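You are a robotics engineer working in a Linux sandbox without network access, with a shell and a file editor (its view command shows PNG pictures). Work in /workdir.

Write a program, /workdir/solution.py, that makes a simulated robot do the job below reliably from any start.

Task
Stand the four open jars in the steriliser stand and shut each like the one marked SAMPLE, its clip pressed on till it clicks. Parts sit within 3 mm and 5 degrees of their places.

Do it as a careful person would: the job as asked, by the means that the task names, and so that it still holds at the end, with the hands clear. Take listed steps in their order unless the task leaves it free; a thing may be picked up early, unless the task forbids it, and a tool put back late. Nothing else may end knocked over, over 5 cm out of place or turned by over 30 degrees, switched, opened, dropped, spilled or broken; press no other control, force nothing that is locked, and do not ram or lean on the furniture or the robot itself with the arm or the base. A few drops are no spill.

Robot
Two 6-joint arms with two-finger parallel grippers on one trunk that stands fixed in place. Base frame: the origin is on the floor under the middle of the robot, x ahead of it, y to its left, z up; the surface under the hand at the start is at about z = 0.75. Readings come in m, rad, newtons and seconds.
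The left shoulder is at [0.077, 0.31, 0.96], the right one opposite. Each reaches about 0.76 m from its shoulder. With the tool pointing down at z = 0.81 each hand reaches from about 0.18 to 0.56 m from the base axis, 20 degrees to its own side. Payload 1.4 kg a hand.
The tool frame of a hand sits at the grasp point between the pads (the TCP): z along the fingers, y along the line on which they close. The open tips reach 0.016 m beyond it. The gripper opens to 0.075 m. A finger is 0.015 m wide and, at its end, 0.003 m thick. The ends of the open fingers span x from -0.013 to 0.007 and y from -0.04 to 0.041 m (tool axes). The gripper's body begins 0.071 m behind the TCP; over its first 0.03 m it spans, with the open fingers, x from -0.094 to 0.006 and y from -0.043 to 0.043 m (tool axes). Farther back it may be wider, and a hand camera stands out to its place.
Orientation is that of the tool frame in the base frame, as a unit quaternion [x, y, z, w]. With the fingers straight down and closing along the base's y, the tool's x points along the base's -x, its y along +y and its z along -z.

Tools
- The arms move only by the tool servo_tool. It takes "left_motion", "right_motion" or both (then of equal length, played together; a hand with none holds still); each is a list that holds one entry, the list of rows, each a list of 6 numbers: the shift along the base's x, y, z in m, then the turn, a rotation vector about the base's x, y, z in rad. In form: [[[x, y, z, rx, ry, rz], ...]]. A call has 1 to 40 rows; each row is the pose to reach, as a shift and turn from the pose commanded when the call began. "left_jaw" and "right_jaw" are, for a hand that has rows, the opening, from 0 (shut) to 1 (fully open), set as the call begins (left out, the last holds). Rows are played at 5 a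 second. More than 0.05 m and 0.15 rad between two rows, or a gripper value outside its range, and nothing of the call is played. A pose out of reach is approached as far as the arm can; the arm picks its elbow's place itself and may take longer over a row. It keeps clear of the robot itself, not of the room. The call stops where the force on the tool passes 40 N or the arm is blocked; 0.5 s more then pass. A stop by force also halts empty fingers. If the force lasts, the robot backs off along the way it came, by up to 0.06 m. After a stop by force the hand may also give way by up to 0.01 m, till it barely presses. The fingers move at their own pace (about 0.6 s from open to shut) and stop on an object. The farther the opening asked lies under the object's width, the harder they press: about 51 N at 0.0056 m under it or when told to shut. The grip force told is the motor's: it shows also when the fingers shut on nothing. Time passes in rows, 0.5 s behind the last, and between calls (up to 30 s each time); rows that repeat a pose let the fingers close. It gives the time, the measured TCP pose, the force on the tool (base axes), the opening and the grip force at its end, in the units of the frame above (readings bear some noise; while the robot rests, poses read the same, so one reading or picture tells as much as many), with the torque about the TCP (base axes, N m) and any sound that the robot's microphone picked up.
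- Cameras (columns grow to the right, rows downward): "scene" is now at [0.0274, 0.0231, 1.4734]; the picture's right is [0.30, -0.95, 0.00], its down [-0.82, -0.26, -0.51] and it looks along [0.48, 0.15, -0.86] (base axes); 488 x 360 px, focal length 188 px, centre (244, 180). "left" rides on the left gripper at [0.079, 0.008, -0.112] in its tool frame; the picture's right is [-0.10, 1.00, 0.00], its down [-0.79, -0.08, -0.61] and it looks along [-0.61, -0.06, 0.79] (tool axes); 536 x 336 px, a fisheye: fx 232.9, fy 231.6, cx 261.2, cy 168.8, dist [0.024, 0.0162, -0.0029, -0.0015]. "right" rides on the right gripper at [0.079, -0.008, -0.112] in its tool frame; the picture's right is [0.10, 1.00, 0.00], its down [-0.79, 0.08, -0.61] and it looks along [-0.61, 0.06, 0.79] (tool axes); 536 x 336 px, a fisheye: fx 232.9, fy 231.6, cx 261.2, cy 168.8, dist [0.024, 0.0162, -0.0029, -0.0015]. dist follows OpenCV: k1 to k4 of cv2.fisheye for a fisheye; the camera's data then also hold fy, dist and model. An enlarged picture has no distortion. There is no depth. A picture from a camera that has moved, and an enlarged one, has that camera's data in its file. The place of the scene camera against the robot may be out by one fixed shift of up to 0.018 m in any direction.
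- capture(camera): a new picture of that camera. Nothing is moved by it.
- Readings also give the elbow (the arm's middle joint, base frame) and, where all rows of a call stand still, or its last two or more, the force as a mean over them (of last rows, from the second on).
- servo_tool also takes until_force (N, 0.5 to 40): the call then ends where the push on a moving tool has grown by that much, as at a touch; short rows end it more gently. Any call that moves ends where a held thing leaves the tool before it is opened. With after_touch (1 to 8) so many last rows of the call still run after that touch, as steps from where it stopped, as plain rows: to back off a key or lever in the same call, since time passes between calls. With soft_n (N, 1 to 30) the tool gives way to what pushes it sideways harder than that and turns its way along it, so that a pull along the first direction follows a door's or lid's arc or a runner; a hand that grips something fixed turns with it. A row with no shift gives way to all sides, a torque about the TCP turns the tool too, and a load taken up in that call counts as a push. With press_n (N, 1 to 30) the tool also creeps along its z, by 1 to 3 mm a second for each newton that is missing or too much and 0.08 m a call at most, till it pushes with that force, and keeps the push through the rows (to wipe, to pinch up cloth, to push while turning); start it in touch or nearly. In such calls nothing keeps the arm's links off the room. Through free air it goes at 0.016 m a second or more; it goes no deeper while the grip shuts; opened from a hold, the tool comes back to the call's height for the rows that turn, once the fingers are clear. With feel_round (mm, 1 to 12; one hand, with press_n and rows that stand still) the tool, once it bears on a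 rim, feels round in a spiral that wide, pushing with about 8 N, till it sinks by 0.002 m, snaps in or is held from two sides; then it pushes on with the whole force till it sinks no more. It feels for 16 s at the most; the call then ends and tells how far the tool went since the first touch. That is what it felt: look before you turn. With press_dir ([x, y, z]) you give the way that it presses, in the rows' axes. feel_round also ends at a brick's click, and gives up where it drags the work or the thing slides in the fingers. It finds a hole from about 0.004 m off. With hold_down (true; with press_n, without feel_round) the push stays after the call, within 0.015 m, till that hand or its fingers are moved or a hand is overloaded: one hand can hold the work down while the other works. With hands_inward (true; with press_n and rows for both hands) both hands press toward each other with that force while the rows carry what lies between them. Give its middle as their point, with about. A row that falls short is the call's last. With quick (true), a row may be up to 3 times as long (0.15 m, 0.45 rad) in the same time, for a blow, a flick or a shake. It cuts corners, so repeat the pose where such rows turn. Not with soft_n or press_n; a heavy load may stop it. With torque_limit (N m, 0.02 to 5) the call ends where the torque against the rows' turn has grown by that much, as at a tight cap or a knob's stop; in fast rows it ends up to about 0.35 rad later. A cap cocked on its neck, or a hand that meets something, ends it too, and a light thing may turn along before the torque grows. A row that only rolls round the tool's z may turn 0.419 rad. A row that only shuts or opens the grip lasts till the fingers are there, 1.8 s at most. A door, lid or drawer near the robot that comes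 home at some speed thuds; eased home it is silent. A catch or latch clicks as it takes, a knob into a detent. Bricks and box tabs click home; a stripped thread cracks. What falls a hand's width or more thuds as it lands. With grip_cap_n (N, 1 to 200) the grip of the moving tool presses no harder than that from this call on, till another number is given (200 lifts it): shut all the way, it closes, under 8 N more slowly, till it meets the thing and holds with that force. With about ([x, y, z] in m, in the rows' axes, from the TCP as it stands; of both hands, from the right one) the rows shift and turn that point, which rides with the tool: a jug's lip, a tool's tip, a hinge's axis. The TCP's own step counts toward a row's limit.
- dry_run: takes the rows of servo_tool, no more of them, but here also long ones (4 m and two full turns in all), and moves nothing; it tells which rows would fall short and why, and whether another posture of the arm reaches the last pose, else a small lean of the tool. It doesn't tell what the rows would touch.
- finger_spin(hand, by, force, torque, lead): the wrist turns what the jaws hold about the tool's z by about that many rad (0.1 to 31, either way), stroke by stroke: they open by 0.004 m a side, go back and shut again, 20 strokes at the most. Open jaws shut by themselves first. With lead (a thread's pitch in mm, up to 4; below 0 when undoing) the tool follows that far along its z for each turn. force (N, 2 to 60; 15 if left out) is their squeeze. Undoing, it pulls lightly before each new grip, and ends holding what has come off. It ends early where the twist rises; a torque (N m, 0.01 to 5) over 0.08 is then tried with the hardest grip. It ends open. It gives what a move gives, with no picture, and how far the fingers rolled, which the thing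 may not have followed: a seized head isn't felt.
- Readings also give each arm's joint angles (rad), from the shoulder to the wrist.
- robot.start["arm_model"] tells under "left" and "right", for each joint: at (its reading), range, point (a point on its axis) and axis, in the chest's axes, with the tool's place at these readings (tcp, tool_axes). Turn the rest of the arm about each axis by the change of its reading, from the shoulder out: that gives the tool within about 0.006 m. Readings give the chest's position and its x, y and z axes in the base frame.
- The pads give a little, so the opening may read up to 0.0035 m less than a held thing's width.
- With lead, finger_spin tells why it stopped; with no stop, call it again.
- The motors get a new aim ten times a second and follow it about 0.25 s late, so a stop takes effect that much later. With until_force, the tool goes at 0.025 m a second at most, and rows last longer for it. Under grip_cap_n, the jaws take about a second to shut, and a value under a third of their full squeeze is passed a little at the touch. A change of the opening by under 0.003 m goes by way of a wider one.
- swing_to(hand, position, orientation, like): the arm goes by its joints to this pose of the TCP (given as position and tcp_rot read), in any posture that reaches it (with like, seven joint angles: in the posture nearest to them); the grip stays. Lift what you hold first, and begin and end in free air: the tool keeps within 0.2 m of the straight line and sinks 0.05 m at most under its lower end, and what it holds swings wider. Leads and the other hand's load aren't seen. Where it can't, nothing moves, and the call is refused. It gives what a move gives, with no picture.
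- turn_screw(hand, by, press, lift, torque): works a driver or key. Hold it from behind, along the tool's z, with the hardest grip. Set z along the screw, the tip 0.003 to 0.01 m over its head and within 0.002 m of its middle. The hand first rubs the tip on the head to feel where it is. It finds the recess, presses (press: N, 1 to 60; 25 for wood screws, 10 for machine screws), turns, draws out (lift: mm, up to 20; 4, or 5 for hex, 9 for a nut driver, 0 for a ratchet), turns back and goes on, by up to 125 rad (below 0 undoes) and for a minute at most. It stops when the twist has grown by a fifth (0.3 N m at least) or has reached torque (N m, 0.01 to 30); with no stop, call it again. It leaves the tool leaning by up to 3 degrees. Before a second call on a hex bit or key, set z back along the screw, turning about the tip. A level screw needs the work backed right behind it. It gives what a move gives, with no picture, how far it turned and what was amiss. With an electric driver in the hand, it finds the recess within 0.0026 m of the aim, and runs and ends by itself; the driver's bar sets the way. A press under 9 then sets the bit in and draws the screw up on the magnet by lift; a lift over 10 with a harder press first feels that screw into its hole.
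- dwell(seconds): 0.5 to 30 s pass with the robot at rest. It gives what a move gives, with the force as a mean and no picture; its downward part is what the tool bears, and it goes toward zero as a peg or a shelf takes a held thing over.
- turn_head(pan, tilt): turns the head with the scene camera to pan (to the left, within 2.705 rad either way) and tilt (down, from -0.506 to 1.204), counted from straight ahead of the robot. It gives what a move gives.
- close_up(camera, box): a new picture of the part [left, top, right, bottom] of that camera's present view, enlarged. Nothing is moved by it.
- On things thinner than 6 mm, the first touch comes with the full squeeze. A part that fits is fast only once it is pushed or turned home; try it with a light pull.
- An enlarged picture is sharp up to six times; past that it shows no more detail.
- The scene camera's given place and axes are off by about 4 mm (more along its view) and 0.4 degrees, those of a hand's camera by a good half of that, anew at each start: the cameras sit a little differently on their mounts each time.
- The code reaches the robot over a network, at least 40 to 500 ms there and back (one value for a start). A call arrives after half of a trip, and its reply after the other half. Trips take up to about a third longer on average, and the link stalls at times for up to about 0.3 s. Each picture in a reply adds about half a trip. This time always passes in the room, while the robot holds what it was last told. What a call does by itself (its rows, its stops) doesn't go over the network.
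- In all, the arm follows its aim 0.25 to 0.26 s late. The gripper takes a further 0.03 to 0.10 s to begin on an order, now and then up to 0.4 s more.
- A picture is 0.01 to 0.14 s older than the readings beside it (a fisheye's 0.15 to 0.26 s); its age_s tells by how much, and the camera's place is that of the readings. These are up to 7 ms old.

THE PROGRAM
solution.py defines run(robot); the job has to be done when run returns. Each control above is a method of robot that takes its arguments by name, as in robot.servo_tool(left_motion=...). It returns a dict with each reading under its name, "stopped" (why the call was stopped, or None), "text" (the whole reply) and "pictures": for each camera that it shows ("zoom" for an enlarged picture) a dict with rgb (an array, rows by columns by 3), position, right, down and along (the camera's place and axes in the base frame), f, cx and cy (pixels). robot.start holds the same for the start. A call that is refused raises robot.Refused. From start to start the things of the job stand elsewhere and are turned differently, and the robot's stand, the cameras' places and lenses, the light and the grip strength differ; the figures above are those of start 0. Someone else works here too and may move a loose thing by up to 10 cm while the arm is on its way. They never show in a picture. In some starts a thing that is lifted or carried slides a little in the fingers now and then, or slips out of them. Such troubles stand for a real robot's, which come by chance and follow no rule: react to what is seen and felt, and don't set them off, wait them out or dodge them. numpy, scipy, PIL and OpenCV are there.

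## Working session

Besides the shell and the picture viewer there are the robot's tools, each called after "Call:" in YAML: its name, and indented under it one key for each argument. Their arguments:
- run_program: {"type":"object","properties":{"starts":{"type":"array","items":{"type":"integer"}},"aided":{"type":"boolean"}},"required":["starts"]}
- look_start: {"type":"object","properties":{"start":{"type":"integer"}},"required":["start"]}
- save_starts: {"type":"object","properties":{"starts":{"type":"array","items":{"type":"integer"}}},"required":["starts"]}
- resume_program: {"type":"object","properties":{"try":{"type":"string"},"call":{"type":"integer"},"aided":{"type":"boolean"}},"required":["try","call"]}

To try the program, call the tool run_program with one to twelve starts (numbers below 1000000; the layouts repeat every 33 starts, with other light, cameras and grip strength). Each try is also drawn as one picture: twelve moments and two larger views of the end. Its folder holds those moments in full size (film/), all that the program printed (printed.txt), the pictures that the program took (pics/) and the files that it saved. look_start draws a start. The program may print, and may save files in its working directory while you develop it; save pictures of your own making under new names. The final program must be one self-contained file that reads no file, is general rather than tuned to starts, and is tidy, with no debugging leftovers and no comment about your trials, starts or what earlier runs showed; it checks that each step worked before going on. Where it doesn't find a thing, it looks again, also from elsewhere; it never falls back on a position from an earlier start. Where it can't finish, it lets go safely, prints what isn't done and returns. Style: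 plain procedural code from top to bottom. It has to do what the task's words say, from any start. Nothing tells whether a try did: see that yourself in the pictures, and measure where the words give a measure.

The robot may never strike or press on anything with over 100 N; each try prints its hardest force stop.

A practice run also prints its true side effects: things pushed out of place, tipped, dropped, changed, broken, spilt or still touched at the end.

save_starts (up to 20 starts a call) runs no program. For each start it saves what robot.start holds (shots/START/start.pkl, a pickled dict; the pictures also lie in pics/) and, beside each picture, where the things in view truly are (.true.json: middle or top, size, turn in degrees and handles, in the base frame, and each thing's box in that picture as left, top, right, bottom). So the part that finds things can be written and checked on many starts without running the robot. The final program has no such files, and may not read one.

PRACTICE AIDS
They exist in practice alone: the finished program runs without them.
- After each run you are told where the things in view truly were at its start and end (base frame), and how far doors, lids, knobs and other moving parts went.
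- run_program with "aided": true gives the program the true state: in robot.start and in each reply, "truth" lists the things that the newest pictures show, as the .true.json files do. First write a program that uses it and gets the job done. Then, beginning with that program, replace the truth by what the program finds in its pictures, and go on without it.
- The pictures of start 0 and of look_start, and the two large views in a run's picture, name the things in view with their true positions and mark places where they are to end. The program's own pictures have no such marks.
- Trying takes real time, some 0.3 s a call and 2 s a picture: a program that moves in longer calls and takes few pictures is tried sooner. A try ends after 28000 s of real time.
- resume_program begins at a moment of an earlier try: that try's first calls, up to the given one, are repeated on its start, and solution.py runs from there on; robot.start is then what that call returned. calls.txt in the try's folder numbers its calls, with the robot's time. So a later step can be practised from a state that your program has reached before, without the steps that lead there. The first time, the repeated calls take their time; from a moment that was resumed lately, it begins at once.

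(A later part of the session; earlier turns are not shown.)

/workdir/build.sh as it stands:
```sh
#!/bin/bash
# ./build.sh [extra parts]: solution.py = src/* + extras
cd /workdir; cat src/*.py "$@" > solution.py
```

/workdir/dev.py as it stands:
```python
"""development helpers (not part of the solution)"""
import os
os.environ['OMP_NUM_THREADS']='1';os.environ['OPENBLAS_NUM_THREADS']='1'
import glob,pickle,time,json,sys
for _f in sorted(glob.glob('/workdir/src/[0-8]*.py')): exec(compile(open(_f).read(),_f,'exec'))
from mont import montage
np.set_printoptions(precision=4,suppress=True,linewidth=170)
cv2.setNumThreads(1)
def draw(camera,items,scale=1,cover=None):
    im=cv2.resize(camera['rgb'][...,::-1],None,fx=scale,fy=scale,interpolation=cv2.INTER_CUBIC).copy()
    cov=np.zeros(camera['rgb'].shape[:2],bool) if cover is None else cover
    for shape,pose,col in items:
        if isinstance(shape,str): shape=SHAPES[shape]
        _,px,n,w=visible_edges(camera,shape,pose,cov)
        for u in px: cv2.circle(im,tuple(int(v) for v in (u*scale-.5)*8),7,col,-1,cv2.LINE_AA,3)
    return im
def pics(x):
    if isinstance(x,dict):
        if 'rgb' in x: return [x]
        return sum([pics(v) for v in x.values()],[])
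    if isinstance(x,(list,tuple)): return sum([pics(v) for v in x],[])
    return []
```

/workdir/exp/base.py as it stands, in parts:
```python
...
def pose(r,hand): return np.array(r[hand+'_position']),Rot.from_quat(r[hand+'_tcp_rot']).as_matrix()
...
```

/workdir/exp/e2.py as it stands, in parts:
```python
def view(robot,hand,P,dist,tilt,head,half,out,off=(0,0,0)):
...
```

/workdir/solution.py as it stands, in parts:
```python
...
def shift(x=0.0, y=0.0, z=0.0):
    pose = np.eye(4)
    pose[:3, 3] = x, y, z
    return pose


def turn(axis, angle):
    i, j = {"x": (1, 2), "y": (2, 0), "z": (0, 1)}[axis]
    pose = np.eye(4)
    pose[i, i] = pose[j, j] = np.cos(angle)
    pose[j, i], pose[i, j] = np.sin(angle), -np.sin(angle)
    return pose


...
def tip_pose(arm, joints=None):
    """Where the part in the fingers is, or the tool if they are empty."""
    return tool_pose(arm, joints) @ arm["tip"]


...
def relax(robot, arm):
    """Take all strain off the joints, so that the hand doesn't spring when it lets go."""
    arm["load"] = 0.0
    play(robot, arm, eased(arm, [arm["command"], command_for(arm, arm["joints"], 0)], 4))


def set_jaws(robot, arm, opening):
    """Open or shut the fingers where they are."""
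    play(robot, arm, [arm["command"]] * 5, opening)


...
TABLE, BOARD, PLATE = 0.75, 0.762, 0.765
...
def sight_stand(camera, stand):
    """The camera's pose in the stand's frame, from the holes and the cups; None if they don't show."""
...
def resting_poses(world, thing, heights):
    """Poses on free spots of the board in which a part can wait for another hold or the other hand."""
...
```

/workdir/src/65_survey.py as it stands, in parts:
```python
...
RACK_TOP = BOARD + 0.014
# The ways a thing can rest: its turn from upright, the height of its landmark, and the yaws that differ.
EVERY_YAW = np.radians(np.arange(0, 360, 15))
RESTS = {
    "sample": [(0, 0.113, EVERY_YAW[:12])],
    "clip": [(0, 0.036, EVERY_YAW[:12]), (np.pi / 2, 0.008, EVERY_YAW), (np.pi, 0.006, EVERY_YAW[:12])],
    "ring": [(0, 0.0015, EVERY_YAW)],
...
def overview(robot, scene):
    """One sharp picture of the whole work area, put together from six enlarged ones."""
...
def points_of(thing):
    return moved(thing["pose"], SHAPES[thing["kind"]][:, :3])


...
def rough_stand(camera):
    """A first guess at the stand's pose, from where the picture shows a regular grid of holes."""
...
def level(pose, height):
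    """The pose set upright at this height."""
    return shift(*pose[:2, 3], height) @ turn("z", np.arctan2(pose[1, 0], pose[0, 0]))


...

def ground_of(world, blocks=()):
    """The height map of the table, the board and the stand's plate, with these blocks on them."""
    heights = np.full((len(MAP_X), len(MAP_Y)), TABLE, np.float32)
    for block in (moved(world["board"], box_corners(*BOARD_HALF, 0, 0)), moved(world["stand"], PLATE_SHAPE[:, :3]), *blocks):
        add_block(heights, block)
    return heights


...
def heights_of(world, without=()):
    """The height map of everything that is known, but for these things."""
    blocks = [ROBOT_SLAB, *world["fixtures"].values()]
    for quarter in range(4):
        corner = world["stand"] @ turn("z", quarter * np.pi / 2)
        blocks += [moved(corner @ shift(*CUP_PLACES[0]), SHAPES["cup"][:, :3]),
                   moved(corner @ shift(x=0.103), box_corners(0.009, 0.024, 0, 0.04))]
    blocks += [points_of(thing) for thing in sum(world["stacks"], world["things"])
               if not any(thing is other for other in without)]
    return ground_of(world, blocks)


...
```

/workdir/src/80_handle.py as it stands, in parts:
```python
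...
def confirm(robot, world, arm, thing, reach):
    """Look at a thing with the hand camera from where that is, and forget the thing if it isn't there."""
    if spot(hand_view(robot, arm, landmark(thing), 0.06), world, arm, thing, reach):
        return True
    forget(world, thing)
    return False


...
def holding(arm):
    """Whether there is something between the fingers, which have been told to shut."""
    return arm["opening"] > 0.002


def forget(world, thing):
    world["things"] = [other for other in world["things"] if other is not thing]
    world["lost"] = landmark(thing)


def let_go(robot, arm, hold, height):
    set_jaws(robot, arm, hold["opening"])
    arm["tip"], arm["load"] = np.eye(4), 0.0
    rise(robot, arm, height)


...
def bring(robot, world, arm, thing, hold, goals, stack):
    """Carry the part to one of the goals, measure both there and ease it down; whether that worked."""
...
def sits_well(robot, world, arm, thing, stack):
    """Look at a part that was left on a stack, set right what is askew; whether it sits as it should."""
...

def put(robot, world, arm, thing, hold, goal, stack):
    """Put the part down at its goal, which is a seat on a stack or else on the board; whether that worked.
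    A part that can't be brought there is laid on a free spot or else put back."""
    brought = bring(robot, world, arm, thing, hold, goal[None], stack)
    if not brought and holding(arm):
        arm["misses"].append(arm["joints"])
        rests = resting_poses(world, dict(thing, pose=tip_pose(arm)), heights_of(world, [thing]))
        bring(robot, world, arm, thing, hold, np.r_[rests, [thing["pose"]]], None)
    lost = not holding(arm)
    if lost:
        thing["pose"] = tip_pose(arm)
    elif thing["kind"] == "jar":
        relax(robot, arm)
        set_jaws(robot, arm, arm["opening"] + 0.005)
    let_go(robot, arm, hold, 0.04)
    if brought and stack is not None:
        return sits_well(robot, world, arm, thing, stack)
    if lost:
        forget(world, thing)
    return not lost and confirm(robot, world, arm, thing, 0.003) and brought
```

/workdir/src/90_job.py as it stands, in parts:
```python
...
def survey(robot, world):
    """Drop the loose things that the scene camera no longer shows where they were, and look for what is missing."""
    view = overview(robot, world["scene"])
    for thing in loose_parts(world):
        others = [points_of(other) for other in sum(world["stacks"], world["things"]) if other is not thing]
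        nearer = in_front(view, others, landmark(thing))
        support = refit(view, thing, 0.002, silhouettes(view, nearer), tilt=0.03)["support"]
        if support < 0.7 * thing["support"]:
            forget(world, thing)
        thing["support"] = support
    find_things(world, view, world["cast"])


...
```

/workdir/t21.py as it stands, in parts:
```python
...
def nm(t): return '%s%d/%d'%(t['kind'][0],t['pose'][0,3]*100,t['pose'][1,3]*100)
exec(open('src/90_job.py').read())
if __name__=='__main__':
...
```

```bash
cd /workdir && python3 - <<'E'
def rep(a,b):
    global s
    assert s.count(a)==1,(a,s.count(a))
    s=s.replace(a,b)
p='src/65_survey.py';s=open(p).read()
rep('''def ground_of(world, blocks=()):''','''def follow_stand(world, view):
    """Note where the stand is now, and its stacks with it, for it is loose."""
    rough = rough_stand(view)
    seen = None if rough is None else sight_stand(view, rough)
    if seen is not None:
        stand = level(view["pose"] @ np.linalg.inv(seen), PLATE)
        stand = max((stand @ quarter for quarter in QUARTERS), key=lambda pose: pose[:3, 0] @ world["stand"][:3, 0])
        for part in sum(world["stacks"], []):
            part["pose"] = stand @ np.linalg.inv(world["stand"]) @ part["pose"]
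        world["stand"] = stand


def ground_of(world, blocks=()):''')
rep('''    for quarter in range(4):
        corner = world["stand"] @ turn("z", quarter * np.pi / 2)
''','''    for corner in world["stand"] @ QUARTERS:
''')
rep('''RESTS = {
''','''QUARTERS = np.array([turn("z", yaw) for yaw in EVERY_YAW[::6]])
RESTS = {
''')
rep('''# The ways a thing can rest: its turn from upright, the height of its landmark, and the yaws that differ.
EVERY_YAW = np.radians(np.arange(0, 360, 15))
QUARTERS = np.array([turn("z", yaw) for yaw in EVERY_YAW[::6]])
''','''EVERY_YAW = np.radians(np.arange(0, 360, 15))
QUARTERS = np.array([turn("z", yaw) for yaw in EVERY_YAW[::6]])
# The ways a thing can rest: its turn from upright, the height of its landmark, and the yaws that differ.
''')
open(p,'w').write(s)
p='src/90_job.py';s=open(p).read()
rep('''    view = overview(robot, world["scene"])
    for thing in loose''','''    view = overview(robot, world["scene"])
    follow_stand(world, view)
    for thing in loose''')
open(p,'w').write(s)
p='src/80_handle.py';s=open(p).read()
a=s.index('def put(');
s=s[:a]+'''def lay_aside(robot, world, arm, thing, hold):
    """Bring the part in the fingers down on a free spot or where it was; if need be, just as it hangs."""
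    held = dict(thing, pose=tip_pose(arm))
    rests, drop = resting_poses(world, held, heights_of(world, [thing])), BOARD - points_of(held)[:, 2].min()
    as_it_hangs = [shift(*(rest - held["pose"])[:2, 3], drop) @ held["pose"] for rest in rests]
    for goals in ([*rests, thing["pose"]], as_it_hangs):
        if goals and holding(arm) and bring(robot, world, arm, thing, hold, np.array(goals), None):
            break


def put(robot, world, arm, thing, hold, goal, stack):
    """Put the part down at its goal, which is a seat on a stack or else on the board; whether that worked."""
    brought = bring(robot, world, arm, thing, hold, goal[None], stack)
    if not brought and holding(arm):
        arm["misses"].append(arm["joints"])
        lay_aside(robot, world, arm, thing, hold)
    lost = not holding(arm)
    if lost:
        thing["pose"] = tip_pose(arm)
    elif thing["kind"] == "jar":
        relax(robot, arm)
        set_jaws(robot, arm, arm["opening"] + 0.005)
    let_go(robot, arm, hold, 0.04)
    if brought and stack is not None:
        return sits_well(robot, world, arm, thing, stack)
    if lost:
        forget(world, thing)
    return not lost and confirm(robot, world, arm, thing, 0.003) and brought


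'''
open(p,'w').write(s)
E
cat > lint.py <<'E'
# undefined / unused names in solution.py
import ast,builtins,sys
t=ast.parse(open('solution.py').read());top=set(dir(builtins));used=set()
for n in t.body:
    if isinstance(n,ast.FunctionDef): top.add(n.name)
    elif isinstance(n,(ast.Import,ast.ImportFrom)): top|={(a.asname or a.name) for a in n.names}
    else: top|={x.id for x in ast.walk(n) if isinstance(x,ast.Name) and isinstance(x.ctx,ast.Store)}
for n in t.body:
    loc={x.id for x in ast.walk(n) if isinstance(x,ast.Name) and isinstance(x.ctx,ast.Store)}|{x.arg for x in ast.walk(n) if isinstance(x,ast.arg)}|{x.name for x in ast.walk(n) if isinstance(x,ast.FunctionDef)}
    ld={x.id for x in ast.walk(n) if isinstance(x,ast.Name) and isinstance(x.ctx,ast.Load)};used|=ld
    if ld-loc-top: print('undefined',getattr(n,'name',''),ld-loc-top)
    if isinstance(n,ast.FunctionDef):
        if loc-ld-{n.name,'_'}: print('unused local',n.name,loc-ld-{n.name,'_'})
        sh=(loc-{n.name})&(top-set(dir(builtins)))
        if sh: print('shadows',n.name,sh)
print('unused',top-used-set(dir(builtins)))
print('long',[i+1 for i,l in enumerate(open('solution.py')) if len(l.rstrip())>120])
E
./build.sh && python3 lint.py
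```

```text
shadows shift {'y', 'x'}
shadows joints_for {'tilt', 'y', 'lower', 'x'}
shadows mirrored {'y'}
shadows edge_support {'_'}
shadows align {'_'}
shadows finger_points {'y', 'x'}
shadows hand_points {'y', 'x'}
shadows park {'_'}
shadows find_holes {'_'}
shadows viewpoints {'_'}
shadows box_corners {'y', 'x'}
shadows find_board {'yaw'}
shadows patches {'level', 'kind', '_'}
shadows refit {'tilt'}
shadows recognise {'y', 'place', 'x', 'yaw', 'kind', 'tilt'}
shadows first_look {'_'}
shadows wanted {'kind'}
shadows find_things {'kind'}
shadows holds {'twist', 'place'}
unused local pad {'lean'}
shadows hold_costs {'hold'}
shadows cost_table {'kind', 'hold'}
shadows best_grip {'yaw', 'tilt', 'hold'}
shadows taking_costs {'hold'}
shadows resting_poses {'yaw', 'tilt', 'spot', 'kind'}
shadows first_move {'hold', '_'}
shadows seat_poses {'seat', 'kind', 'yaw'}
shadows plan_seating {'kind', 'hold', '_'}
shadows with_full_stacks {'place'}
shadows plan_pushing {'yaw', 'level', 'hold', 'push'}
shadows spot {'kind'}
shadows let_go {'hold'}
shadows reach_for {'hold'}
shadows take {'hold'}
shadows push {'hold'}
shadows held_part {'kind', 'hold'}
shadows seat_view {'seat'}
shadows lower {'kind'}
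shadows handiest {'hold'}
shadows bring {'kind', 'hold'}
shadows square_up {'hold'}
shadows sits_well {'seat', 'kind', 'place'}
shadows lay_aside {'hold'}
shadows put {'hold'}
shadows missing {'kind'}
shadows take_stock {'_'}
shadows cups_in_order {'place'}
shadows next_seating {'kind'}
shadows undone {'kind'}
shadows work {'_'}
unused {'run', '_'}
long [864, 926, 966, 1031, 1098, 1145, 1190, 1273, 1427, 1511, 1695]
```

```bash
cd /workdir && sed -i "s/sh=(loc-{n.name})&(top-set(dir(builtins)))/sh=(loc-{n.name})\&{m.name for m in t.body if isinstance(m,ast.FunctionDef)}/" lint.py && rm -rf /tmp/src_bak3 && cp -r src /tmp/src_bak3 && ./build.sh exp/dbg.py && python3 -c "import solution"
```

```text
(no output)
```

Call:
run_program:
  starts: [99,100,101,103,107,110,111,112,113,122,125,131]
  aided: true

```text
start 99: the program ran to its end; ended at 2035 s after 1018 calls; force stops 1, the hardest at 40 N; side effects: none; picture: runs/027_start99/film.png
truly, at the start (base frame, m): steriliser stand middle [0.46, 0.16, 0.783], turned -90.0 degrees; ratatouille jar middle [0.28, 0.33, 0.799], turned 123.0 degrees; orange rubber ring middle [0.329, 0.525, 0.777], turned 90.0 degrees; glass jar lid middle [0.633, -0.086, 0.757], turned 78.0 degrees; ratatouille jar middle [0.37, 0.43, 0.799], turned -25.0 degrees; orange rubber ring middle [0.403, 0.525, 0.777], turned 105.0 degrees; glass jar lid middle [0.388, -0.21, 0.769], turned -55.0 degrees; ratatouille jar middle [0.635, 0.275, 0.787], turned 169.0 degrees; orange rubber ring middle [0.477, 0.525, 0.777], turned 120.0 degrees; glass jar lid middle [0.329, -0.105, 0.769], turned 2.0 degrees; ratatouille jar middle [0.49, 0.43, 0.799], turned 105.0 degrees; orange rubber ring middle [0.551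, 0.525, 0.777], turned 135.0 degrees; glass jar lid middle [0.527, -0.125, 0.769], turned 60.0 degrees; steel spring clip middle [0.279, 0.129, 0.783], turned -55.0 degrees; steel spring clip middle [0.614, 0.074, 0.763], turned -95.0 degrees; steel spring clip middle [0.6, -0.006, 0.777], turned 41.0 degrees
truly, at the end (base frame, m): steriliser stand middle [0.46, 0.16, 0.783], turned -90.0 degrees; ratatouille jar middle [0.509, 0.208, 0.803], turned 123.0 degrees; orange rubber ring middle [0.414, 0.112, 0.831], turned -1.0 degrees; glass jar lid middle [0.414, 0.112, 0.84], turned 109.0 degrees; ratatouille jar middle [0.414, 0.112, 0.803], turned -27.0 degrees; orange rubber ring middle [0.51, 0.208, 0.831], turned 59.0 degrees; glass jar lid middle [0.51, 0.208, 0.84], turned -9.0 degrees; ratatouille jar middle [0.414, 0.208, 0.803], turned 167.0 degrees; orange rubber ring middle [0.509, 0.113, 0.831], turned 60.0 degrees; glass jar lid middle [0.51, 0.113, 0.84], turned 3.0 degrees; ratatouille jar middle [0.509, 0.113, 0.803], turned 106.0 degrees; orange rubber ring middle [0.414, 0.208, 0.831], turned 166.0 degrees; glass jar lid middle [0.414, 0.208, 0.84], turned 61.0 degrees; steel spring clip middle [0.509, 0.208, 0.84], turned -75.0 degrees; steel spring clip middle [0.414, 0.208, 0.84], turned -105.0 degrees; steel spring clip middle [0.414, 0.112, 0.84], turned 60.0 degrees

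start 100: the program ran to its end; ended at 1475 s after 814 calls; force stops 0; side effects: none; picture: runs/027_start100/film.png
truly, at the start (base frame, m): steriliser stand middle [0.51, 0.06, 0.783], turned -90.0 degrees; ratatouille jar middle [0.388, 0.268, 0.799], turned -90.0 degrees; orange rubber ring middle [0.379, 0.425, 0.777], turned 90.0 degrees; glass jar lid middle [0.32, 0.146, 0.769], turned 158.0 degrees; ratatouille jar middle [0.32, 0.056, 0.799], turned 162.0 degrees; orange rubber ring middle [0.453, 0.425, 0.777], turned 105.0 degrees; glass jar lid middle [0.37, -0.205, 0.769], turned -90.0 degrees; ratatouille jar middle [0.695, 0.059, 0.787], turned -1.0 degrees; orange rubber ring middle [0.527, 0.425, 0.777], turned 120.0 degrees; glass jar lid middle [0.401, -0.294, 0.769], turned -132.0 degrees; ratatouille jar middle [0.54, 0.33, 0.799], turned 105.0 degrees; orange rubber ring middle [0.601, 0.425, 0.777], turned 135.0 degrees; glass jar lid middle [0.693, -0.028, 0.757], turned -135.0 degrees; steel spring clip middle [0.7, -0.223, 0.771], turned 143.0 degrees; steel spring clip middle [0.564, -0.197, 0.783], turned -65.0 degrees; steel spring clip middle [0.47, -0.138, 0.783], turned -170.0 degrees
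truly, at the end (base frame, m): steriliser stand middle [0.51, 0.06, 0.783], turned -90.0 degrees; ratatouille jar middle [0.559, 0.108, 0.803], turned -95.0 degrees; orange rubber ring middle [0.461, 0.013, 0.831], turned 44.0 degrees; glass jar lid middle [0.558, 0.109, 0.84], turned 159.0 degrees; ratatouille jar middle [0.462, 0.013, 0.803], turned 161.0 degrees; orange rubber ring middle [0.464, 0.108, 0.831], turned 58.0 degrees; glass jar lid middle [0.56, 0.012, 0.84], turned -66.0 degrees; ratatouille jar middle [0.464, 0.108, 0.803], turned -4.0 degrees; orange rubber ring middle [0.559, 0.108, 0.831], turned 59.0 degrees; glass jar lid middle [0.462, 0.013, 0.84], turned -103.0 degrees; ratatouille jar middle [0.559, 0.012, 0.803], turned 76.0 degrees; orange rubber ring middle [0.56, 0.012, 0.831], turned 90.0 degrees; glass jar lid middle [0.691, 0.034, 0.757], turned -137.0 degrees; steel spring clip middle [0.7, -0.223, 0.771], turned 143.0 degrees; steel spring clip middle [0.559, 0.012, 0.84], turned -45.0 degrees; steel spring clip middle [0.559, 0.108, 0.84], turned -74.0 degrees
Not in place: the lid at cup 3, the clip at cup 3

start 101: the program ran to its end; ended at 1795 s after 988 calls; force stops 0; side effects: none; picture: runs/027_start101/film.png
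truly, at the start (base frame, m): steriliser stand middle [0.46, 0.16, 0.783], turned -90.0 degrees; ratatouille jar middle [0.677, 0.34, 0.778], turned 90.0 degrees; orange rubber ring middle [0.329, 0.525, 0.777], turned 90.0 degrees; glass jar lid middle [0.3, -0.196, 0.769], turned 122.0 degrees; ratatouille jar middle [0.519, 0.35, 0.799], turned -67.0 degrees; orange rubber ring middle [0.403, 0.525, 0.777], turned 105.0 degrees; glass jar lid middle [0.32, -0.105, 0.769], turned -90.0 degrees; ratatouille jar middle [0.631, 0.244, 0.787], turned -44.0 degrees; orange rubber ring middle [0.477, 0.525, 0.777], turned 120.0 degrees; glass jar lid middle [0.267, 0.015, 0.769], turned -50.0 degrees; ratatouille jar middle [0.279, 0.24, 0.799], turned -71.0 degrees; orange rubber ring middle [0.551, 0.525, 0.777], turned 135.0 degrees; glass jar lid middle [0.53, -0.104, 0.769], turned -90.0 degrees; steel spring clip middle [0.628, -0.006, 0.771], turned -41.0 degrees; steel spring clip middle [0.411, -0.207, 0.783], turned -176.0 degrees; steel spring clip middle [0.298, 0.153, 0.783], turned 7.0 degrees
truly, at the end (base frame, m): steriliser stand middle [0.46, 0.16, 0.783], turned -90.0 degrees; ratatouille jar middle [0.413, 0.208, 0.803], turned 32.0 degrees; orange rubber ring middle [0.412, 0.112, 0.831], turned 2.0 degrees; glass jar lid middle [0.413, 0.112, 0.84], turned 122.0 degrees; ratatouille jar middle [0.509, 0.112, 0.803], turned -70.0 degrees; orange rubber ring middle [0.508, 0.208, 0.831], turned 57.0 degrees; glass jar lid middle [0.509, 0.111, 0.84], turned -88.0 degrees; ratatouille jar middle [0.412, 0.112, 0.803], turned -46.0 degrees; orange rubber ring middle [0.509, 0.111, 0.831], turned 110.0 degrees; glass jar lid middle [0.509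, 0.208, 0.84], turned -5.0 degrees; ratatouille jar middle [0.508, 0.208, 0.803], turned -72.0 degrees; orange rubber ring middle [0.547, 0.545, 0.776], turned 154.0 degrees; glass jar lid middle [0.53, -0.104, 0.769], turned -90.0 degrees; steel spring clip middle [0.412, 0.112, 0.84], turned -46.0 degrees; steel spring clip middle [0.411, -0.207, 0.783], turned -176.0 degrees; steel spring clip middle [0.508, 0.208, 0.84], turned 105.0 degrees
Not in place: the ring at cup 3, the lid at cup 3, the clip at cup 3

start 103: the program ran to its end; ended at 2077 s after 1068 calls; force stops 0; side effects: none; picture: runs/027_start103/film.png
truly, at the start (base frame, m): steriliser stand middle [0.457, 0.059, 0.783], turned -90.0 degrees; ratatouille jar middle [0.351, 0.227, 0.799], turned -57.0 degrees; orange rubber ring middle [0.328, 0.425, 0.777], turned 90.0 degrees; glass jar lid middle [0.259, -0.021, 0.769], turned -158.0 degrees; ratatouille jar middle [0.282, 0.107, 0.799], turned 61.0 degrees; orange rubber ring middle [0.402, 0.425, 0.777], turned 105.0 degrees; glass jar lid middle [0.351, -0.212, 0.769], turned -63.0 degrees; ratatouille jar middle [0.635, 0.139, 0.787], turned 179.0 degrees; orange rubber ring middle [0.476, 0.424, 0.777], turned 120.0 degrees; glass jar lid middle [0.372, -0.306, 0.769], turned 50.0 degrees; ratatouille jar middle [0.455, 0.211, 0.799], turned -95.0 degrees; orange rubber ring middle [0.55, 0.424, 0.777], turned 135.0 degrees; glass jar lid middle [0.641, -0.071, 0.757], turned 47.0 degrees; steel spring clip middle [0.398, -0.105, 0.783], turned -10.0 degrees; steel spring clip middle [0.518, -0.203, 0.783], turned 27.0 degrees; steel spring clip middle [0.644, -0.18, 0.771], turned -94.0 degrees
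truly, at the end (base frame, m): steriliser stand middle [0.462, 0.064, 0.783], turned -90.0 degrees; ratatouille jar middle [0.416, 0.016, 0.803], turned -43.0 degrees; orange rubber ring middle [0.413, 0.112, 0.831], turned 67.0 degrees; glass jar lid middle [0.413, 0.112, 0.84], turned 60.0 degrees; ratatouille jar middle [0.511, 0.017, 0.803], turned 62.0 degrees; orange rubber ring middle [0.416, 0.017, 0.831], turned 104.0 degrees; glass jar lid middle [0.511, 0.018, 0.84], turned -33.0 degrees; ratatouille jar middle [0.414, 0.112, 0.803], turned 174.0 degrees; orange rubber ring middle [0.51, 0.113, 0.831], turned 119.0 degrees; glass jar lid middle [0.417, 0.017, 0.84], turned 95.0 degrees; ratatouille jar middle [0.51, 0.113, 0.803], turned -50.0 degrees; orange rubber ring middle [0.511, 0.017, 0.831], turned 74.0 degrees; glass jar lid middle [0.51, 0.113, 0.84], turned 78.0 degrees; steel spring clip middle [0.511, 0.017, 0.84], turned -60.0 degrees; steel spring clip middle [0.416, 0.016, 0.84], turned 149.0 degrees; steel spring clip middle [0.414, 0.112, 0.84], turned -59.0 degrees

start 107: the program ran to its end; ended at 1485 s after 722 calls; force stops 0; side effects: none; picture: runs/027_start107/film.png
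truly, at the start (base frame, m): steriliser stand middle [0.46, 0.16, 0.783], turned -90.0 degrees; ratatouille jar middle [0.317, 0.322, 0.799], turned -122.0 degrees; orange rubber ring middle [0.329, 0.525, 0.777], turned 90.0 degrees; glass jar lid middle [0.283, 0.048, 0.769], turned 145.0 degrees; ratatouille jar middle [0.37, 0.43, 0.799], turned -25.0 degrees; orange rubber ring middle [0.403, 0.525, 0.777], turned 105.0 degrees; glass jar lid middle [0.311, -0.071, 0.769], turned 38.0 degrees; ratatouille jar middle [0.624, 0.325, 0.787], turned 72.0 degrees; orange rubber ring middle [0.477, 0.525, 0.777], turned 120.0 degrees; glass jar lid middle [0.485, -0.015, 0.769], turned -153.0 degrees; ratatouille jar middle [0.491, 0.328, 0.799], turned 24.0 degrees; orange rubber ring middle [0.551, 0.525, 0.777], turned 135.0 degrees; glass jar lid middle [0.61, -0.076, 0.765], turned 98.0 degrees; steel spring clip middle [0.278, 0.187, 0.777], turned 154.0 degrees; steel spring clip middle [0.642, 0.039, 0.771], turned -10.0 degrees; steel spring clip middle [0.497, -0.119, 0.783], turned -140.0 degrees
truly, at the end (base frame, m): steriliser stand middle [0.46, 0.16, 0.783], turned -90.0 degrees; ratatouille jar middle [0.414, 0.113, 0.803], turned -122.0 degrees; orange rubber ring middle [0.414, 0.112, 0.831], turned -10.0 degrees; glass jar lid middle [0.509, 0.209, 0.84], turned -171.0 degrees; ratatouille jar middle [0.509, 0.209, 0.803], turned -25.0 degrees; orange rubber ring middle [0.509, 0.208, 0.831], turned 67.0 degrees; glass jar lid middle [0.51, 0.113, 0.84], turned 40.0 degrees; ratatouille jar middle [0.413, 0.209, 0.803], turned 73.0 degrees; orange rubber ring middle [0.509, 0.113, 0.831], turned 57.0 degrees; glass jar lid middle [0.414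, 0.112, 0.84], turned -153.0 degrees; ratatouille jar middle [0.51, 0.112, 0.803], turned 25.0 degrees; orange rubber ring middle [0.413, 0.209, 0.831], turned 103.0 degrees; glass jar lid middle [0.412, 0.208, 0.84], turned 141.0 degrees; steel spring clip middle [0.51, 0.112, 0.84], turned -76.0 degrees; steel spring clip middle [0.413, 0.209, 0.84], turned -30.0 degrees; steel spring clip middle [0.509, 0.209, 0.84], turned -76.0 degrees

start 110: the program ran to its end; ended at 1795 s after 877 calls; force stops 0; side effects: none; picture: runs/027_start110/film.png
truly, at the start (base frame, m): steriliser stand middle [0.51, 0.174, 0.783], turned -90.0 degrees; ratatouille jar middle [0.721, 0.14, 0.778], turned 94.0 degrees; orange rubber ring middle [0.378, 0.539, 0.777], turned 90.0 degrees; glass jar lid middle [0.373, -0.085, 0.769], turned -163.0 degrees; ratatouille jar middle [0.677, 0.353, 0.787], turned 151.0 degrees; orange rubber ring middle [0.452, 0.539, 0.777], turned 105.0 degrees; glass jar lid middle [0.469, -0.173, 0.769], turned -161.0 degrees; ratatouille jar middle [0.557, 0.347, 0.799], turned 46.0 degrees; orange rubber ring middle [0.526, 0.539, 0.777], turned 120.0 degrees; glass jar lid middle [0.329, 0.203, 0.769], turned -136.0 degrees; ratatouille jar middle [0.446, 0.379, 0.799], turned -95.0 degrees; orange rubber ring middle [0.6, 0.539, 0.777], turned 135.0 degrees; glass jar lid middle [0.318, 0.029, 0.769], turned -173.0 degrees; steel spring clip middle [0.409, 0.032, 0.783], turned 180.0 degrees; steel spring clip middle [0.585, -0.009, 0.783], turned -157.0 degrees; steel spring clip middle [0.384, -0.19, 0.783], turned 134.0 degrees
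truly, at the end (base frame, m): steriliser stand middle [0.51, 0.174, 0.783], turned -90.0 degrees; ratatouille jar middle [0.462, 0.222, 0.803], turned 76.0 degrees; orange rubber ring middle [0.558, 0.224, 0.831], turned 41.0 degrees; glass jar lid middle [0.464, 0.127, 0.84], turned -161.0 degrees; ratatouille jar middle [0.463, 0.127, 0.803], turned 151.0 degrees; orange rubber ring middle [0.463, 0.128, 0.831], turned 44.0 degrees; glass jar lid middle [0.462, 0.223, 0.84], turned -116.0 degrees; ratatouille jar middle [0.559, 0.126, 0.803], turned 46.0 degrees; orange rubber ring middle [0.559, 0.126, 0.831], turned 76.0 degrees; glass jar lid middle [0.559, 0.126, 0.84], turned -136.0 degrees; ratatouille jar middle [0.559, 0.223, 0.803], turned -95.0 degrees; orange rubber ring middle [0.461, 0.223, 0.831], turned 95.0 degrees; glass jar lid middle [0.557, 0.223, 0.84], turned -172.0 degrees; steel spring clip middle [0.559, 0.126, 0.84], turned -147.0 degrees; steel spring clip middle [0.463, 0.127, 0.84], turned -90.0 degrees; steel spring clip middle [0.559, 0.223, 0.84], turned 75.0 degrees

start 111: the program ran to its end; ended at 1553 s after 821 calls; force stops 0; side effects: none; picture: runs/027_start111/film.png
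truly, at the start (base frame, m): steriliser stand middle [0.56, 0.16, 0.783], turned -90.0 degrees; ratatouille jar middle [0.459, 0.331, 0.799], turned -31.0 degrees; orange rubber ring middle [0.429, 0.525, 0.777], turned 90.0 degrees; glass jar lid middle [0.388, 0.239, 0.769], turned 65.0 degrees; ratatouille jar middle [0.47, 0.43, 0.799], turned -25.0 degrees; orange rubber ring middle [0.503, 0.525, 0.777], turned 105.0 degrees; glass jar lid middle [0.396, -0.119, 0.769], turned -162.0 degrees; ratatouille jar middle [0.552, 0.313, 0.799], turned -90.0 degrees; orange rubber ring middle [0.577, 0.525, 0.777], turned 120.0 degrees; glass jar lid middle [0.737, -0.155, 0.757], turned -131.0 degrees; ratatouille jar middle [0.728, 0.294, 0.787], turned -61.0 degrees; orange rubber ring middle [0.651, 0.525, 0.777], turned 135.0 degrees; glass jar lid middle [0.38, 0.14, 0.769], turned -178.0 degrees; steel spring clip middle [0.391, -0.184, 0.777], turned 176.0 degrees; steel spring clip middle [0.741, 0.042, 0.771], turned -129.0 degrees; steel spring clip middle [0.714, 0.146, 0.777], turned -138.0 degrees
truly, at the end (base frame, m): steriliser stand middle [0.56, 0.16, 0.783], turned -90.0 degrees; ratatouille jar middle [0.609, 0.209, 0.803], turned -30.0 degrees; orange rubber ring middle [0.513, 0.112, 0.831], turned 30.0 degrees; glass jar lid middle [0.61, 0.209, 0.84], turned 65.0 degrees; ratatouille jar middle [0.513, 0.113, 0.803], turned -27.0 degrees; orange rubber ring middle [0.609, 0.209, 0.831], turned 76.0 degrees; glass jar lid middle [0.514, 0.112, 0.84], turned -103.0 degrees; ratatouille jar middle [0.609, 0.112, 0.803], turned -90.0 degrees; orange rubber ring middle [0.61, 0.112, 0.831], turned 85.0 degrees; glass jar lid middle [0.737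, -0.155, 0.757], turned -131.0 degrees; ratatouille jar middle [0.513, 0.208, 0.803], turned -61.0 degrees; orange rubber ring middle [0.513, 0.208, 0.831], turned 103.0 degrees; glass jar lid middle [0.61, 0.112, 0.84], turned -177.0 degrees; steel spring clip middle [0.609, 0.112, 0.84], turned -147.0 degrees; steel spring clip middle [0.74, 0.043, 0.771], turned -129.0 degrees; steel spring clip middle [0.609, 0.209, 0.84], turned -60.0 degrees
Not in place: the lid at cup 3, the clip at cup 3

start 112: the program ran to its end; ended at 1877 s after 961 calls; force stops 0; side effects: none; picture: runs/027_start112/film.png
truly, at the start (base frame, m): steriliser stand middle [0.57, 0.011, 0.783], turned -2.0 degrees; ratatouille jar middle [0.669, 0.193, 0.791], turned 63.0 degrees; orange rubber ring middle [0.372, 0.387, 0.777], turned 89.0 degrees; glass jar lid middle [0.316, -0.245, 0.769], turned -65.0 degrees; ratatouille jar middle [0.317, 0.217, 0.799], turned 16.0 degrees; orange rubber ring middle [0.446, 0.387, 0.777], turned 104.0 degrees; glass jar lid middle [0.332, -0.337, 0.769], turned 14.0 degrees; ratatouille jar middle [0.342, 0.072, 0.799], turned 88.0 degrees; orange rubber ring middle [0.52, 0.386, 0.777], turned 119.0 degrees; glass jar lid middle [0.397, -0.048, 0.769], turned -127.0 degrees; ratatouille jar middle [0.532, 0.291, 0.799], turned 104.0 degrees; orange rubber ring middle [0.594, 0.385, 0.777], turned 134.0 degrees; glass jar lid middle [0.442, -0.243, 0.769], turned -91.0 degrees; steel spring clip middle [0.428, -0.342, 0.783], turned 100.0 degrees; steel spring clip middle [0.319, -0.015, 0.783], turned -69.0 degrees; steel spring clip middle [0.545, -0.159, 0.783], turned 27.0 degrees
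truly, at the end (base frame, m): steriliser stand middle [0.57, 0.012, 0.783], turned -2.0 degrees; ratatouille jar middle [0.617, -0.037, 0.803], turned 10.0 degrees; orange rubber ring middle [0.621, 0.059, 0.831], turned 62.0 degrees; glass jar lid middle [0.622, 0.059, 0.84], turned -19.0 degrees; ratatouille jar middle [0.525, 0.063, 0.803], turned 15.0 degrees; orange rubber ring middle [0.52, -0.033, 0.831], turned 60.0 degrees; glass jar lid middle [0.52, -0.033, 0.84], turned 74.0 degrees; ratatouille jar middle [0.621, 0.059, 0.803], turned 91.0 degrees; orange rubber ring middle [0.525, 0.063, 0.831], turned 103.0 degrees; glass jar lid middle [0.617, -0.036, 0.84], turned -171.0 degrees; ratatouille jar middle [0.52, -0.034, 0.803], turned 60.0 degrees; orange rubber ring middle [0.617, -0.036, 0.831], turned 60.0 degrees; glass jar lid middle [0.525, 0.063, 0.84], turned -47.0 degrees; steel spring clip middle [0.621, 0.059, 0.84], turned 105.0 degrees; steel spring clip middle [0.52, -0.034, 0.84], turned -60.0 degrees; steel spring clip middle [0.617, -0.037, 0.84], turned 60.0 degrees

start 113: the program ran to its end; ended at 1975 s after 957 calls; force stops 0; side effects: none; picture: runs/027_start113/film.png
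truly, at the start (base frame, m): steriliser stand middle [0.502, 0.144, 0.783], turned -90.0 degrees; ratatouille jar middle [0.355, 0.331, 0.799], turned 65.0 degrees; orange rubber ring middle [0.371, 0.509, 0.777], turned 90.0 degrees; glass jar lid middle [0.32, -0.031, 0.769], turned 111.0 degrees; ratatouille jar middle [0.628, 0.346, 0.799], turned 36.0 degrees; orange rubber ring middle [0.445, 0.509, 0.777], turned 105.0 degrees; glass jar lid middle [0.35, -0.172, 0.769], turned 153.0 degrees; ratatouille jar middle [0.685, 0.259, 0.787], turned -99.0 degrees; orange rubber ring middle [0.519, 0.509, 0.777], turned 120.0 degrees; glass jar lid middle [0.32, 0.064, 0.769], turned -158.0 degrees; ratatouille jar middle [0.532, 0.414, 0.799], turned 105.0 degrees; orange rubber ring middle [0.593, 0.509, 0.777], turned 135.0 degrees; glass jar lid middle [0.692, 0.027, 0.757], turned 175.0 degrees; steel spring clip middle [0.7, -0.032, 0.771], turned -6.0 degrees; steel spring clip middle [0.542, -0.027, 0.783], turned -92.0 degrees; steel spring clip middle [0.481, -0.019, 0.783], turned -155.0 degrees
truly, at the end (base frame, m): steriliser stand middle [0.502, 0.144, 0.783], turned -90.0 degrees; ratatouille jar middle [0.552, 0.192, 0.803], turned 65.0 degrees; orange rubber ring middle [0.455, 0.098, 0.831], turned -1.0 degrees; glass jar lid middle [0.551, 0.096, 0.84], turned 111.0 degrees; ratatouille jar middle [0.455, 0.098, 0.803], turned 33.0 degrees; orange rubber ring middle [0.455, 0.193, 0.831], turned 62.0 degrees; glass jar lid middle [0.455, 0.098, 0.84], turned -178.0 degrees; ratatouille jar middle [0.455, 0.193, 0.803], turned -102.0 degrees; orange rubber ring middle [0.552, 0.192, 0.831], turned 78.0 degrees; glass jar lid middle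 [0.552, 0.192, 0.84], turned -128.0 degrees; ratatouille jar middle [0.551, 0.096, 0.803], turned 64.0 degrees; orange rubber ring middle [0.55, 0.096, 0.831], turned 86.0 degrees; glass jar lid middle [0.455, 0.193, 0.84], turned 144.0 degrees; steel spring clip middle [0.552, 0.192, 0.84], turned 120.0 degrees; steel spring clip middle [0.455, 0.098, 0.84], turned -45.0 degrees; steel spring clip middle [0.551, 0.096, 0.84], turned -134.0 degrees

start 122: the program ran to its end; ended at 2335 s after 1244 calls; force stops 0; side effects: none; picture: runs/027_start122/film.png
truly, at the start (base frame, m): steriliser stand middle [0.409, 0.051, 0.783], turned -91.0 degrees; ratatouille jar middle [0.219, 0.176, 0.799], turned -176.0 degrees; orange rubber ring middle [0.284, 0.418, 0.777], turned 89.0 degrees; glass jar lid middle [0.247, -0.206, 0.769], turned 78.0 degrees; ratatouille jar middle [0.333, 0.222, 0.799], turned 76.0 degrees; orange rubber ring middle [0.358, 0.417, 0.777], turned 104.0 degrees; glass jar lid middle [0.434, -0.109, 0.769], turned 16.0 degrees; ratatouille jar middle [0.473, 0.254, 0.799], turned 89.0 degrees; orange rubber ring middle [0.432, 0.416, 0.777], turned 119.0 degrees; glass jar lid middle [0.282, -0.106, 0.769], turned 178.0 degrees; ratatouille jar middle [0.629, 0.229, 0.778], turned -86.0 degrees; orange rubber ring middle [0.506, 0.414, 0.777], turned 134.0 degrees; glass jar lid middle [0.405, -0.204, 0.769], turned -98.0 degrees; steel spring clip middle [0.566, -0.25, 0.763], turned 109.0 degrees; steel spring clip middle [0.526, -0.162, 0.777], turned 174.0 degrees; steel spring clip middle [0.305, -0.321, 0.783], turned 129.0 degrees
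truly, at the end (base frame, m): steriliser stand middle [0.409, 0.051, 0.783], turned -91.0 degrees; ratatouille jar middle [0.361, 0.004, 0.803], turned 94.0 degrees; orange rubber ring middle [0.363, 0.1, 0.831], turned 0.0 degrees; glass jar lid middle [0.363, 0.1, 0.84], turned -146.0 degrees; ratatouille jar middle [0.458, 0.099, 0.803], turned 75.0 degrees; orange rubber ring middle [0.36, 0.004, 0.831], turned 45.0 degrees; glass jar lid middle [0.458, 0.099, 0.84], turned 15.0 degrees; ratatouille jar middle [0.456, 0.001, 0.803], turned 88.0 degrees; orange rubber ring middle [0.458, 0.099, 0.831], turned 71.0 degrees; glass jar lid middle [0.457, 0.001, 0.84], turned 178.0 degrees; ratatouille jar middle [0.363, 0.1, 0.803], turned -113.0 degrees; orange rubber ring middle [0.456, 0.002, 0.831], turned 89.0 degrees; glass jar lid middle [0.36, 0.004, 0.84], turned -97.0 degrees; steel spring clip middle [0.363, 0.1, 0.84], turned -44.0 degrees; steel spring clip middle [0.458, 0.099, 0.84], turned 134.0 degrees; steel spring clip middle [0.456, 0.001, 0.84], turned 135.0 degrees

start 125: the program ran to its end; ended at 2459 s after 1064 calls; force stops 0; side effects: none; picture: runs/027_start125/film.png
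truly, at the start (base frame, m): steriliser stand middle [0.516, 0.141, 0.783], turned -91.0 degrees; ratatouille jar middle [0.57, 0.315, 0.799], turned 48.0 degrees; orange rubber ring middle [0.391, 0.508, 0.777], turned 89.0 degrees; glass jar lid middle [0.4, -0.225, 0.769], turned 83.0 degrees; ratatouille jar middle [0.43, 0.412, 0.799], turned -26.0 degrees; orange rubber ring middle [0.465, 0.507, 0.777], turned 104.0 degrees; glass jar lid middle [0.334, -0.061, 0.769], turned 112.0 degrees; ratatouille jar middle [0.327, 0.337, 0.799], turned 43.0 degrees; orange rubber ring middle [0.539, 0.505, 0.777], turned 119.0 degrees; glass jar lid middle [0.327, 0.136, 0.769], turned -51.0 degrees; ratatouille jar middle [0.681, 0.256, 0.787], turned -2.0 degrees; orange rubber ring middle [0.613, 0.504, 0.777], turned 134.0 degrees; glass jar lid middle [0.457, -0.123, 0.769], turned -91.0 degrees; steel spring clip middle [0.7, 0.052, 0.771], turned 101.0 degrees; steel spring clip middle [0.489, -0.208, 0.783], turned -62.0 degrees; steel spring clip middle [0.564, -0.128, 0.783], turned -124.0 degrees
truly, at the end (base frame, m): steriliser stand middle [0.516, 0.141, 0.783], turned -91.0 degrees; ratatouille jar middle [0.564, 0.092, 0.803], turned 47.0 degrees; orange rubber ring middle [0.468, 0.095, 0.831], turned 61.0 degrees; glass jar lid middle [0.469, 0.096, 0.84], turned 113.0 degrees; ratatouille jar middle [0.566, 0.188, 0.803], turned -26.0 degrees; orange rubber ring middle [0.565, 0.188, 0.831], turned 90.0 degrees; glass jar lid middle [0.566, 0.189, 0.84], turned 111.0 degrees; ratatouille jar middle [0.468, 0.095, 0.803], turned 42.0 degrees; orange rubber ring middle [0.565, 0.092, 0.831], turned 98.0 degrees; glass jar lid middle [0.564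, 0.092, 0.84], turned -21.0 degrees; ratatouille jar middle [0.469, 0.19, 0.803], turned -3.0 degrees; orange rubber ring middle [0.694, 0.761, 0.779], turned 98.0 degrees; glass jar lid middle [0.457, -0.123, 0.769], turned -91.0 degrees; steel spring clip middle [0.409, -0.044, 0.77], turned 135.0 degrees; steel spring clip middle [0.566, 0.188, 0.84], turned -132.0 degrees; steel spring clip middle [0.564, 0.092, 0.84], turned -120.0 degrees
Not in place: the ring at cup 3, the lid at cup 3, the clip at cup 3

start 131: the program ran to its end; ended at 1731 s after 829 calls; force stops 0; side effects: none; picture: runs/027_start131/film.png
truly, at the start (base frame, m): steriliser stand middle [0.41, 0.16, 0.783], turned -90.0 degrees; ratatouille jar middle [0.241, 0.303, 0.799], turned -40.0 degrees; orange rubber ring middle [0.279, 0.525, 0.777], turned 90.0 degrees; glass jar lid middle [0.27, -0.015, 0.769], turned -90.0 degrees; ratatouille jar middle [0.32, 0.43, 0.799], turned -25.0 degrees; orange rubber ring middle [0.353, 0.525, 0.777], turned 105.0 degrees; glass jar lid middle [0.212, -0.159, 0.769], turned 64.0 degrees; ratatouille jar middle [0.577, 0.104, 0.787], turned -145.0 degrees; orange rubber ring middle [0.427, 0.525, 0.777], turned 120.0 degrees; glass jar lid middle [0.257, 0.165, 0.769], turned 1.0 degrees; ratatouille jar middle [0.598, 0.31, 0.787], turned -126.0 degrees; orange rubber ring middle [0.501, 0.525, 0.777], turned 135.0 degrees; glass jar lid middle [0.353, -0.18, 0.769], turned 140.0 degrees; steel spring clip middle [0.563, 0.211, 0.777], turned -179.0 degrees; steel spring clip middle [0.511, -0.055, 0.783], turned -89.0 degrees; steel spring clip middle [0.563, -0.09, 0.777], turned -4.0 degrees
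truly, at the end (base frame, m): steriliser stand middle [0.41, 0.16, 0.783], turned -90.0 degrees; ratatouille jar middle [0.459, 0.112, 0.803], turned -38.0 degrees; orange rubber ring middle [0.364, 0.113, 0.831], turned 5.0 degrees; glass jar lid middle [0.459, 0.112, 0.84], turned -87.0 degrees; ratatouille jar middle [0.458, 0.21, 0.803], turned -27.0 degrees; orange rubber ring middle [0.459, 0.113, 0.831], turned 44.0 degrees; glass jar lid middle [0.365, 0.207, 0.84], turned -26.0 degrees; ratatouille jar middle [0.363, 0.208, 0.803], turned -146.0 degrees; orange rubber ring middle [0.458, 0.211, 0.831], turned 76.0 degrees; glass jar lid middle [0.459, 0.211, 0.84], turned 2.0 degrees; ratatouille jar middle [0.364, 0.113, 0.803], turned -155.0 degrees; orange rubber ring middle [0.363, 0.208, 0.831], turned 89.0 degrees; glass jar lid middle [0.364, 0.113, 0.84], turned -162.0 degrees; steel spring clip middle [0.364, 0.113, 0.84], turned -120.0 degrees; steel spring clip middle [0.459, 0.112, 0.84], turned -90.0 degrees; steel spring clip middle [0.363, 0.208, 0.84], turned 47.0 degrees
```

```bash
cd /workdir && python3 rep.py b 027 2>&1 | cut -c1-520
```

```text
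027_start100 t1475 [4, 4, 2, 4] loose ['clip', 'lid'] | 11 Ll30 NOTAKE moves 19
027_start101 t1794 [4, 4, 1, 4] loose ['clip', 'lid'] | 8 Rl15 NOTAKE|9 Rl15 NOTAKE SEARCH|15 Cr42 1.4 SEARCH moves 16
027_start103 t2076 [4, 4, 4, 4] loose [] | 0 Ll10~ NOTAKE|1 Ll15~ NOTAKE|3 Ll5~ NOTAKE|4 Ll5~ NOTAKE|5 Lr38~ NOTAKE|6 Lr5~ NOTAKE|7 Lr5~ NOTAKE|24 Cl-40~ NOPUT moves 26
027_start107 t1484 [4, 4, 4, 4] loose [] |  moves 16
027_start110 t1794 [4, 4, 4, 4] loose [] |  moves 20
027_start111 t1553 [4, 4, 2, 4] loose ['clip', 'lid'] | 1 Cl90~ NOTAKE|15 Cl30 NOTAKE moves 18
027_start112 t1876 [4, 4, 4, 4] loose [] | 12 Cr48[646 stopped in row 4 (right hand): the arm was blocked; the commanded pose ] re re[676 stopped in row 4 (right hand): the arm was blocked; the commanded pose ] re[694 stopped in row 4 (right hand): the arm was blocked; the commanded pose ] re[712 stopped in row 4 (right hand): the arm was blocked; the commanded pose ] re NOPUT|14 Cr54 3.3|17 Cl20 re 2.5 moves 18
027_start113 t1975 [4, 4, 4, 4] loose [] | 0 Cr-48~ NOTAKE|1 Cr-48~ NOTAKE|2 Cr50~ NOTAKE|6 Ll44~[243 stopped in row 9 (left hand): the held thing left the tool; the comman ] NOTAKE moves 24
027_start122 t2334 [4, 4, 4, 4] loose [] | 8 Rl0 re re 1.9|14 Cl20 NOTAKE|18 Cr110~ NOTAKE|19 Cr130~ NOPUT|20 Cl-110~ NOTAKE|21 Cl-110~ NOTAKE|22 Cl90~ NOTAKE|24 Cl-40~ NOTAKE|25 Cl-40~ NOTAKE|27 Cr15 re re 0.8 moves 28
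027_start125 t2454 [4, 4, 1, 4] loose ['clip', 'lid'] | 0 Cr90~ NOPUT|5 Rl30[303 stopped in row 15 (left hand): the held thing left the tool; the comma heard: thud] NOPUT SEARCH|15 Cr40 0.8 SEARCH moves 16
027_start131 t1730 [4, 4, 4, 4] loose [] | 1 Jl5 NOTAKE moves 19
027_start99 t2034 [4, 4, 4, 4] loose [] | 8 Rl20 NOTAKE|9 Rl20 NOTAKE|17 Cl10 re NOPUT|21 Cr-40~[958 stopped in row 1 (right hand): the force on the tool passed its limit  ]|22 Cl0 NOTAKE moves 24
```

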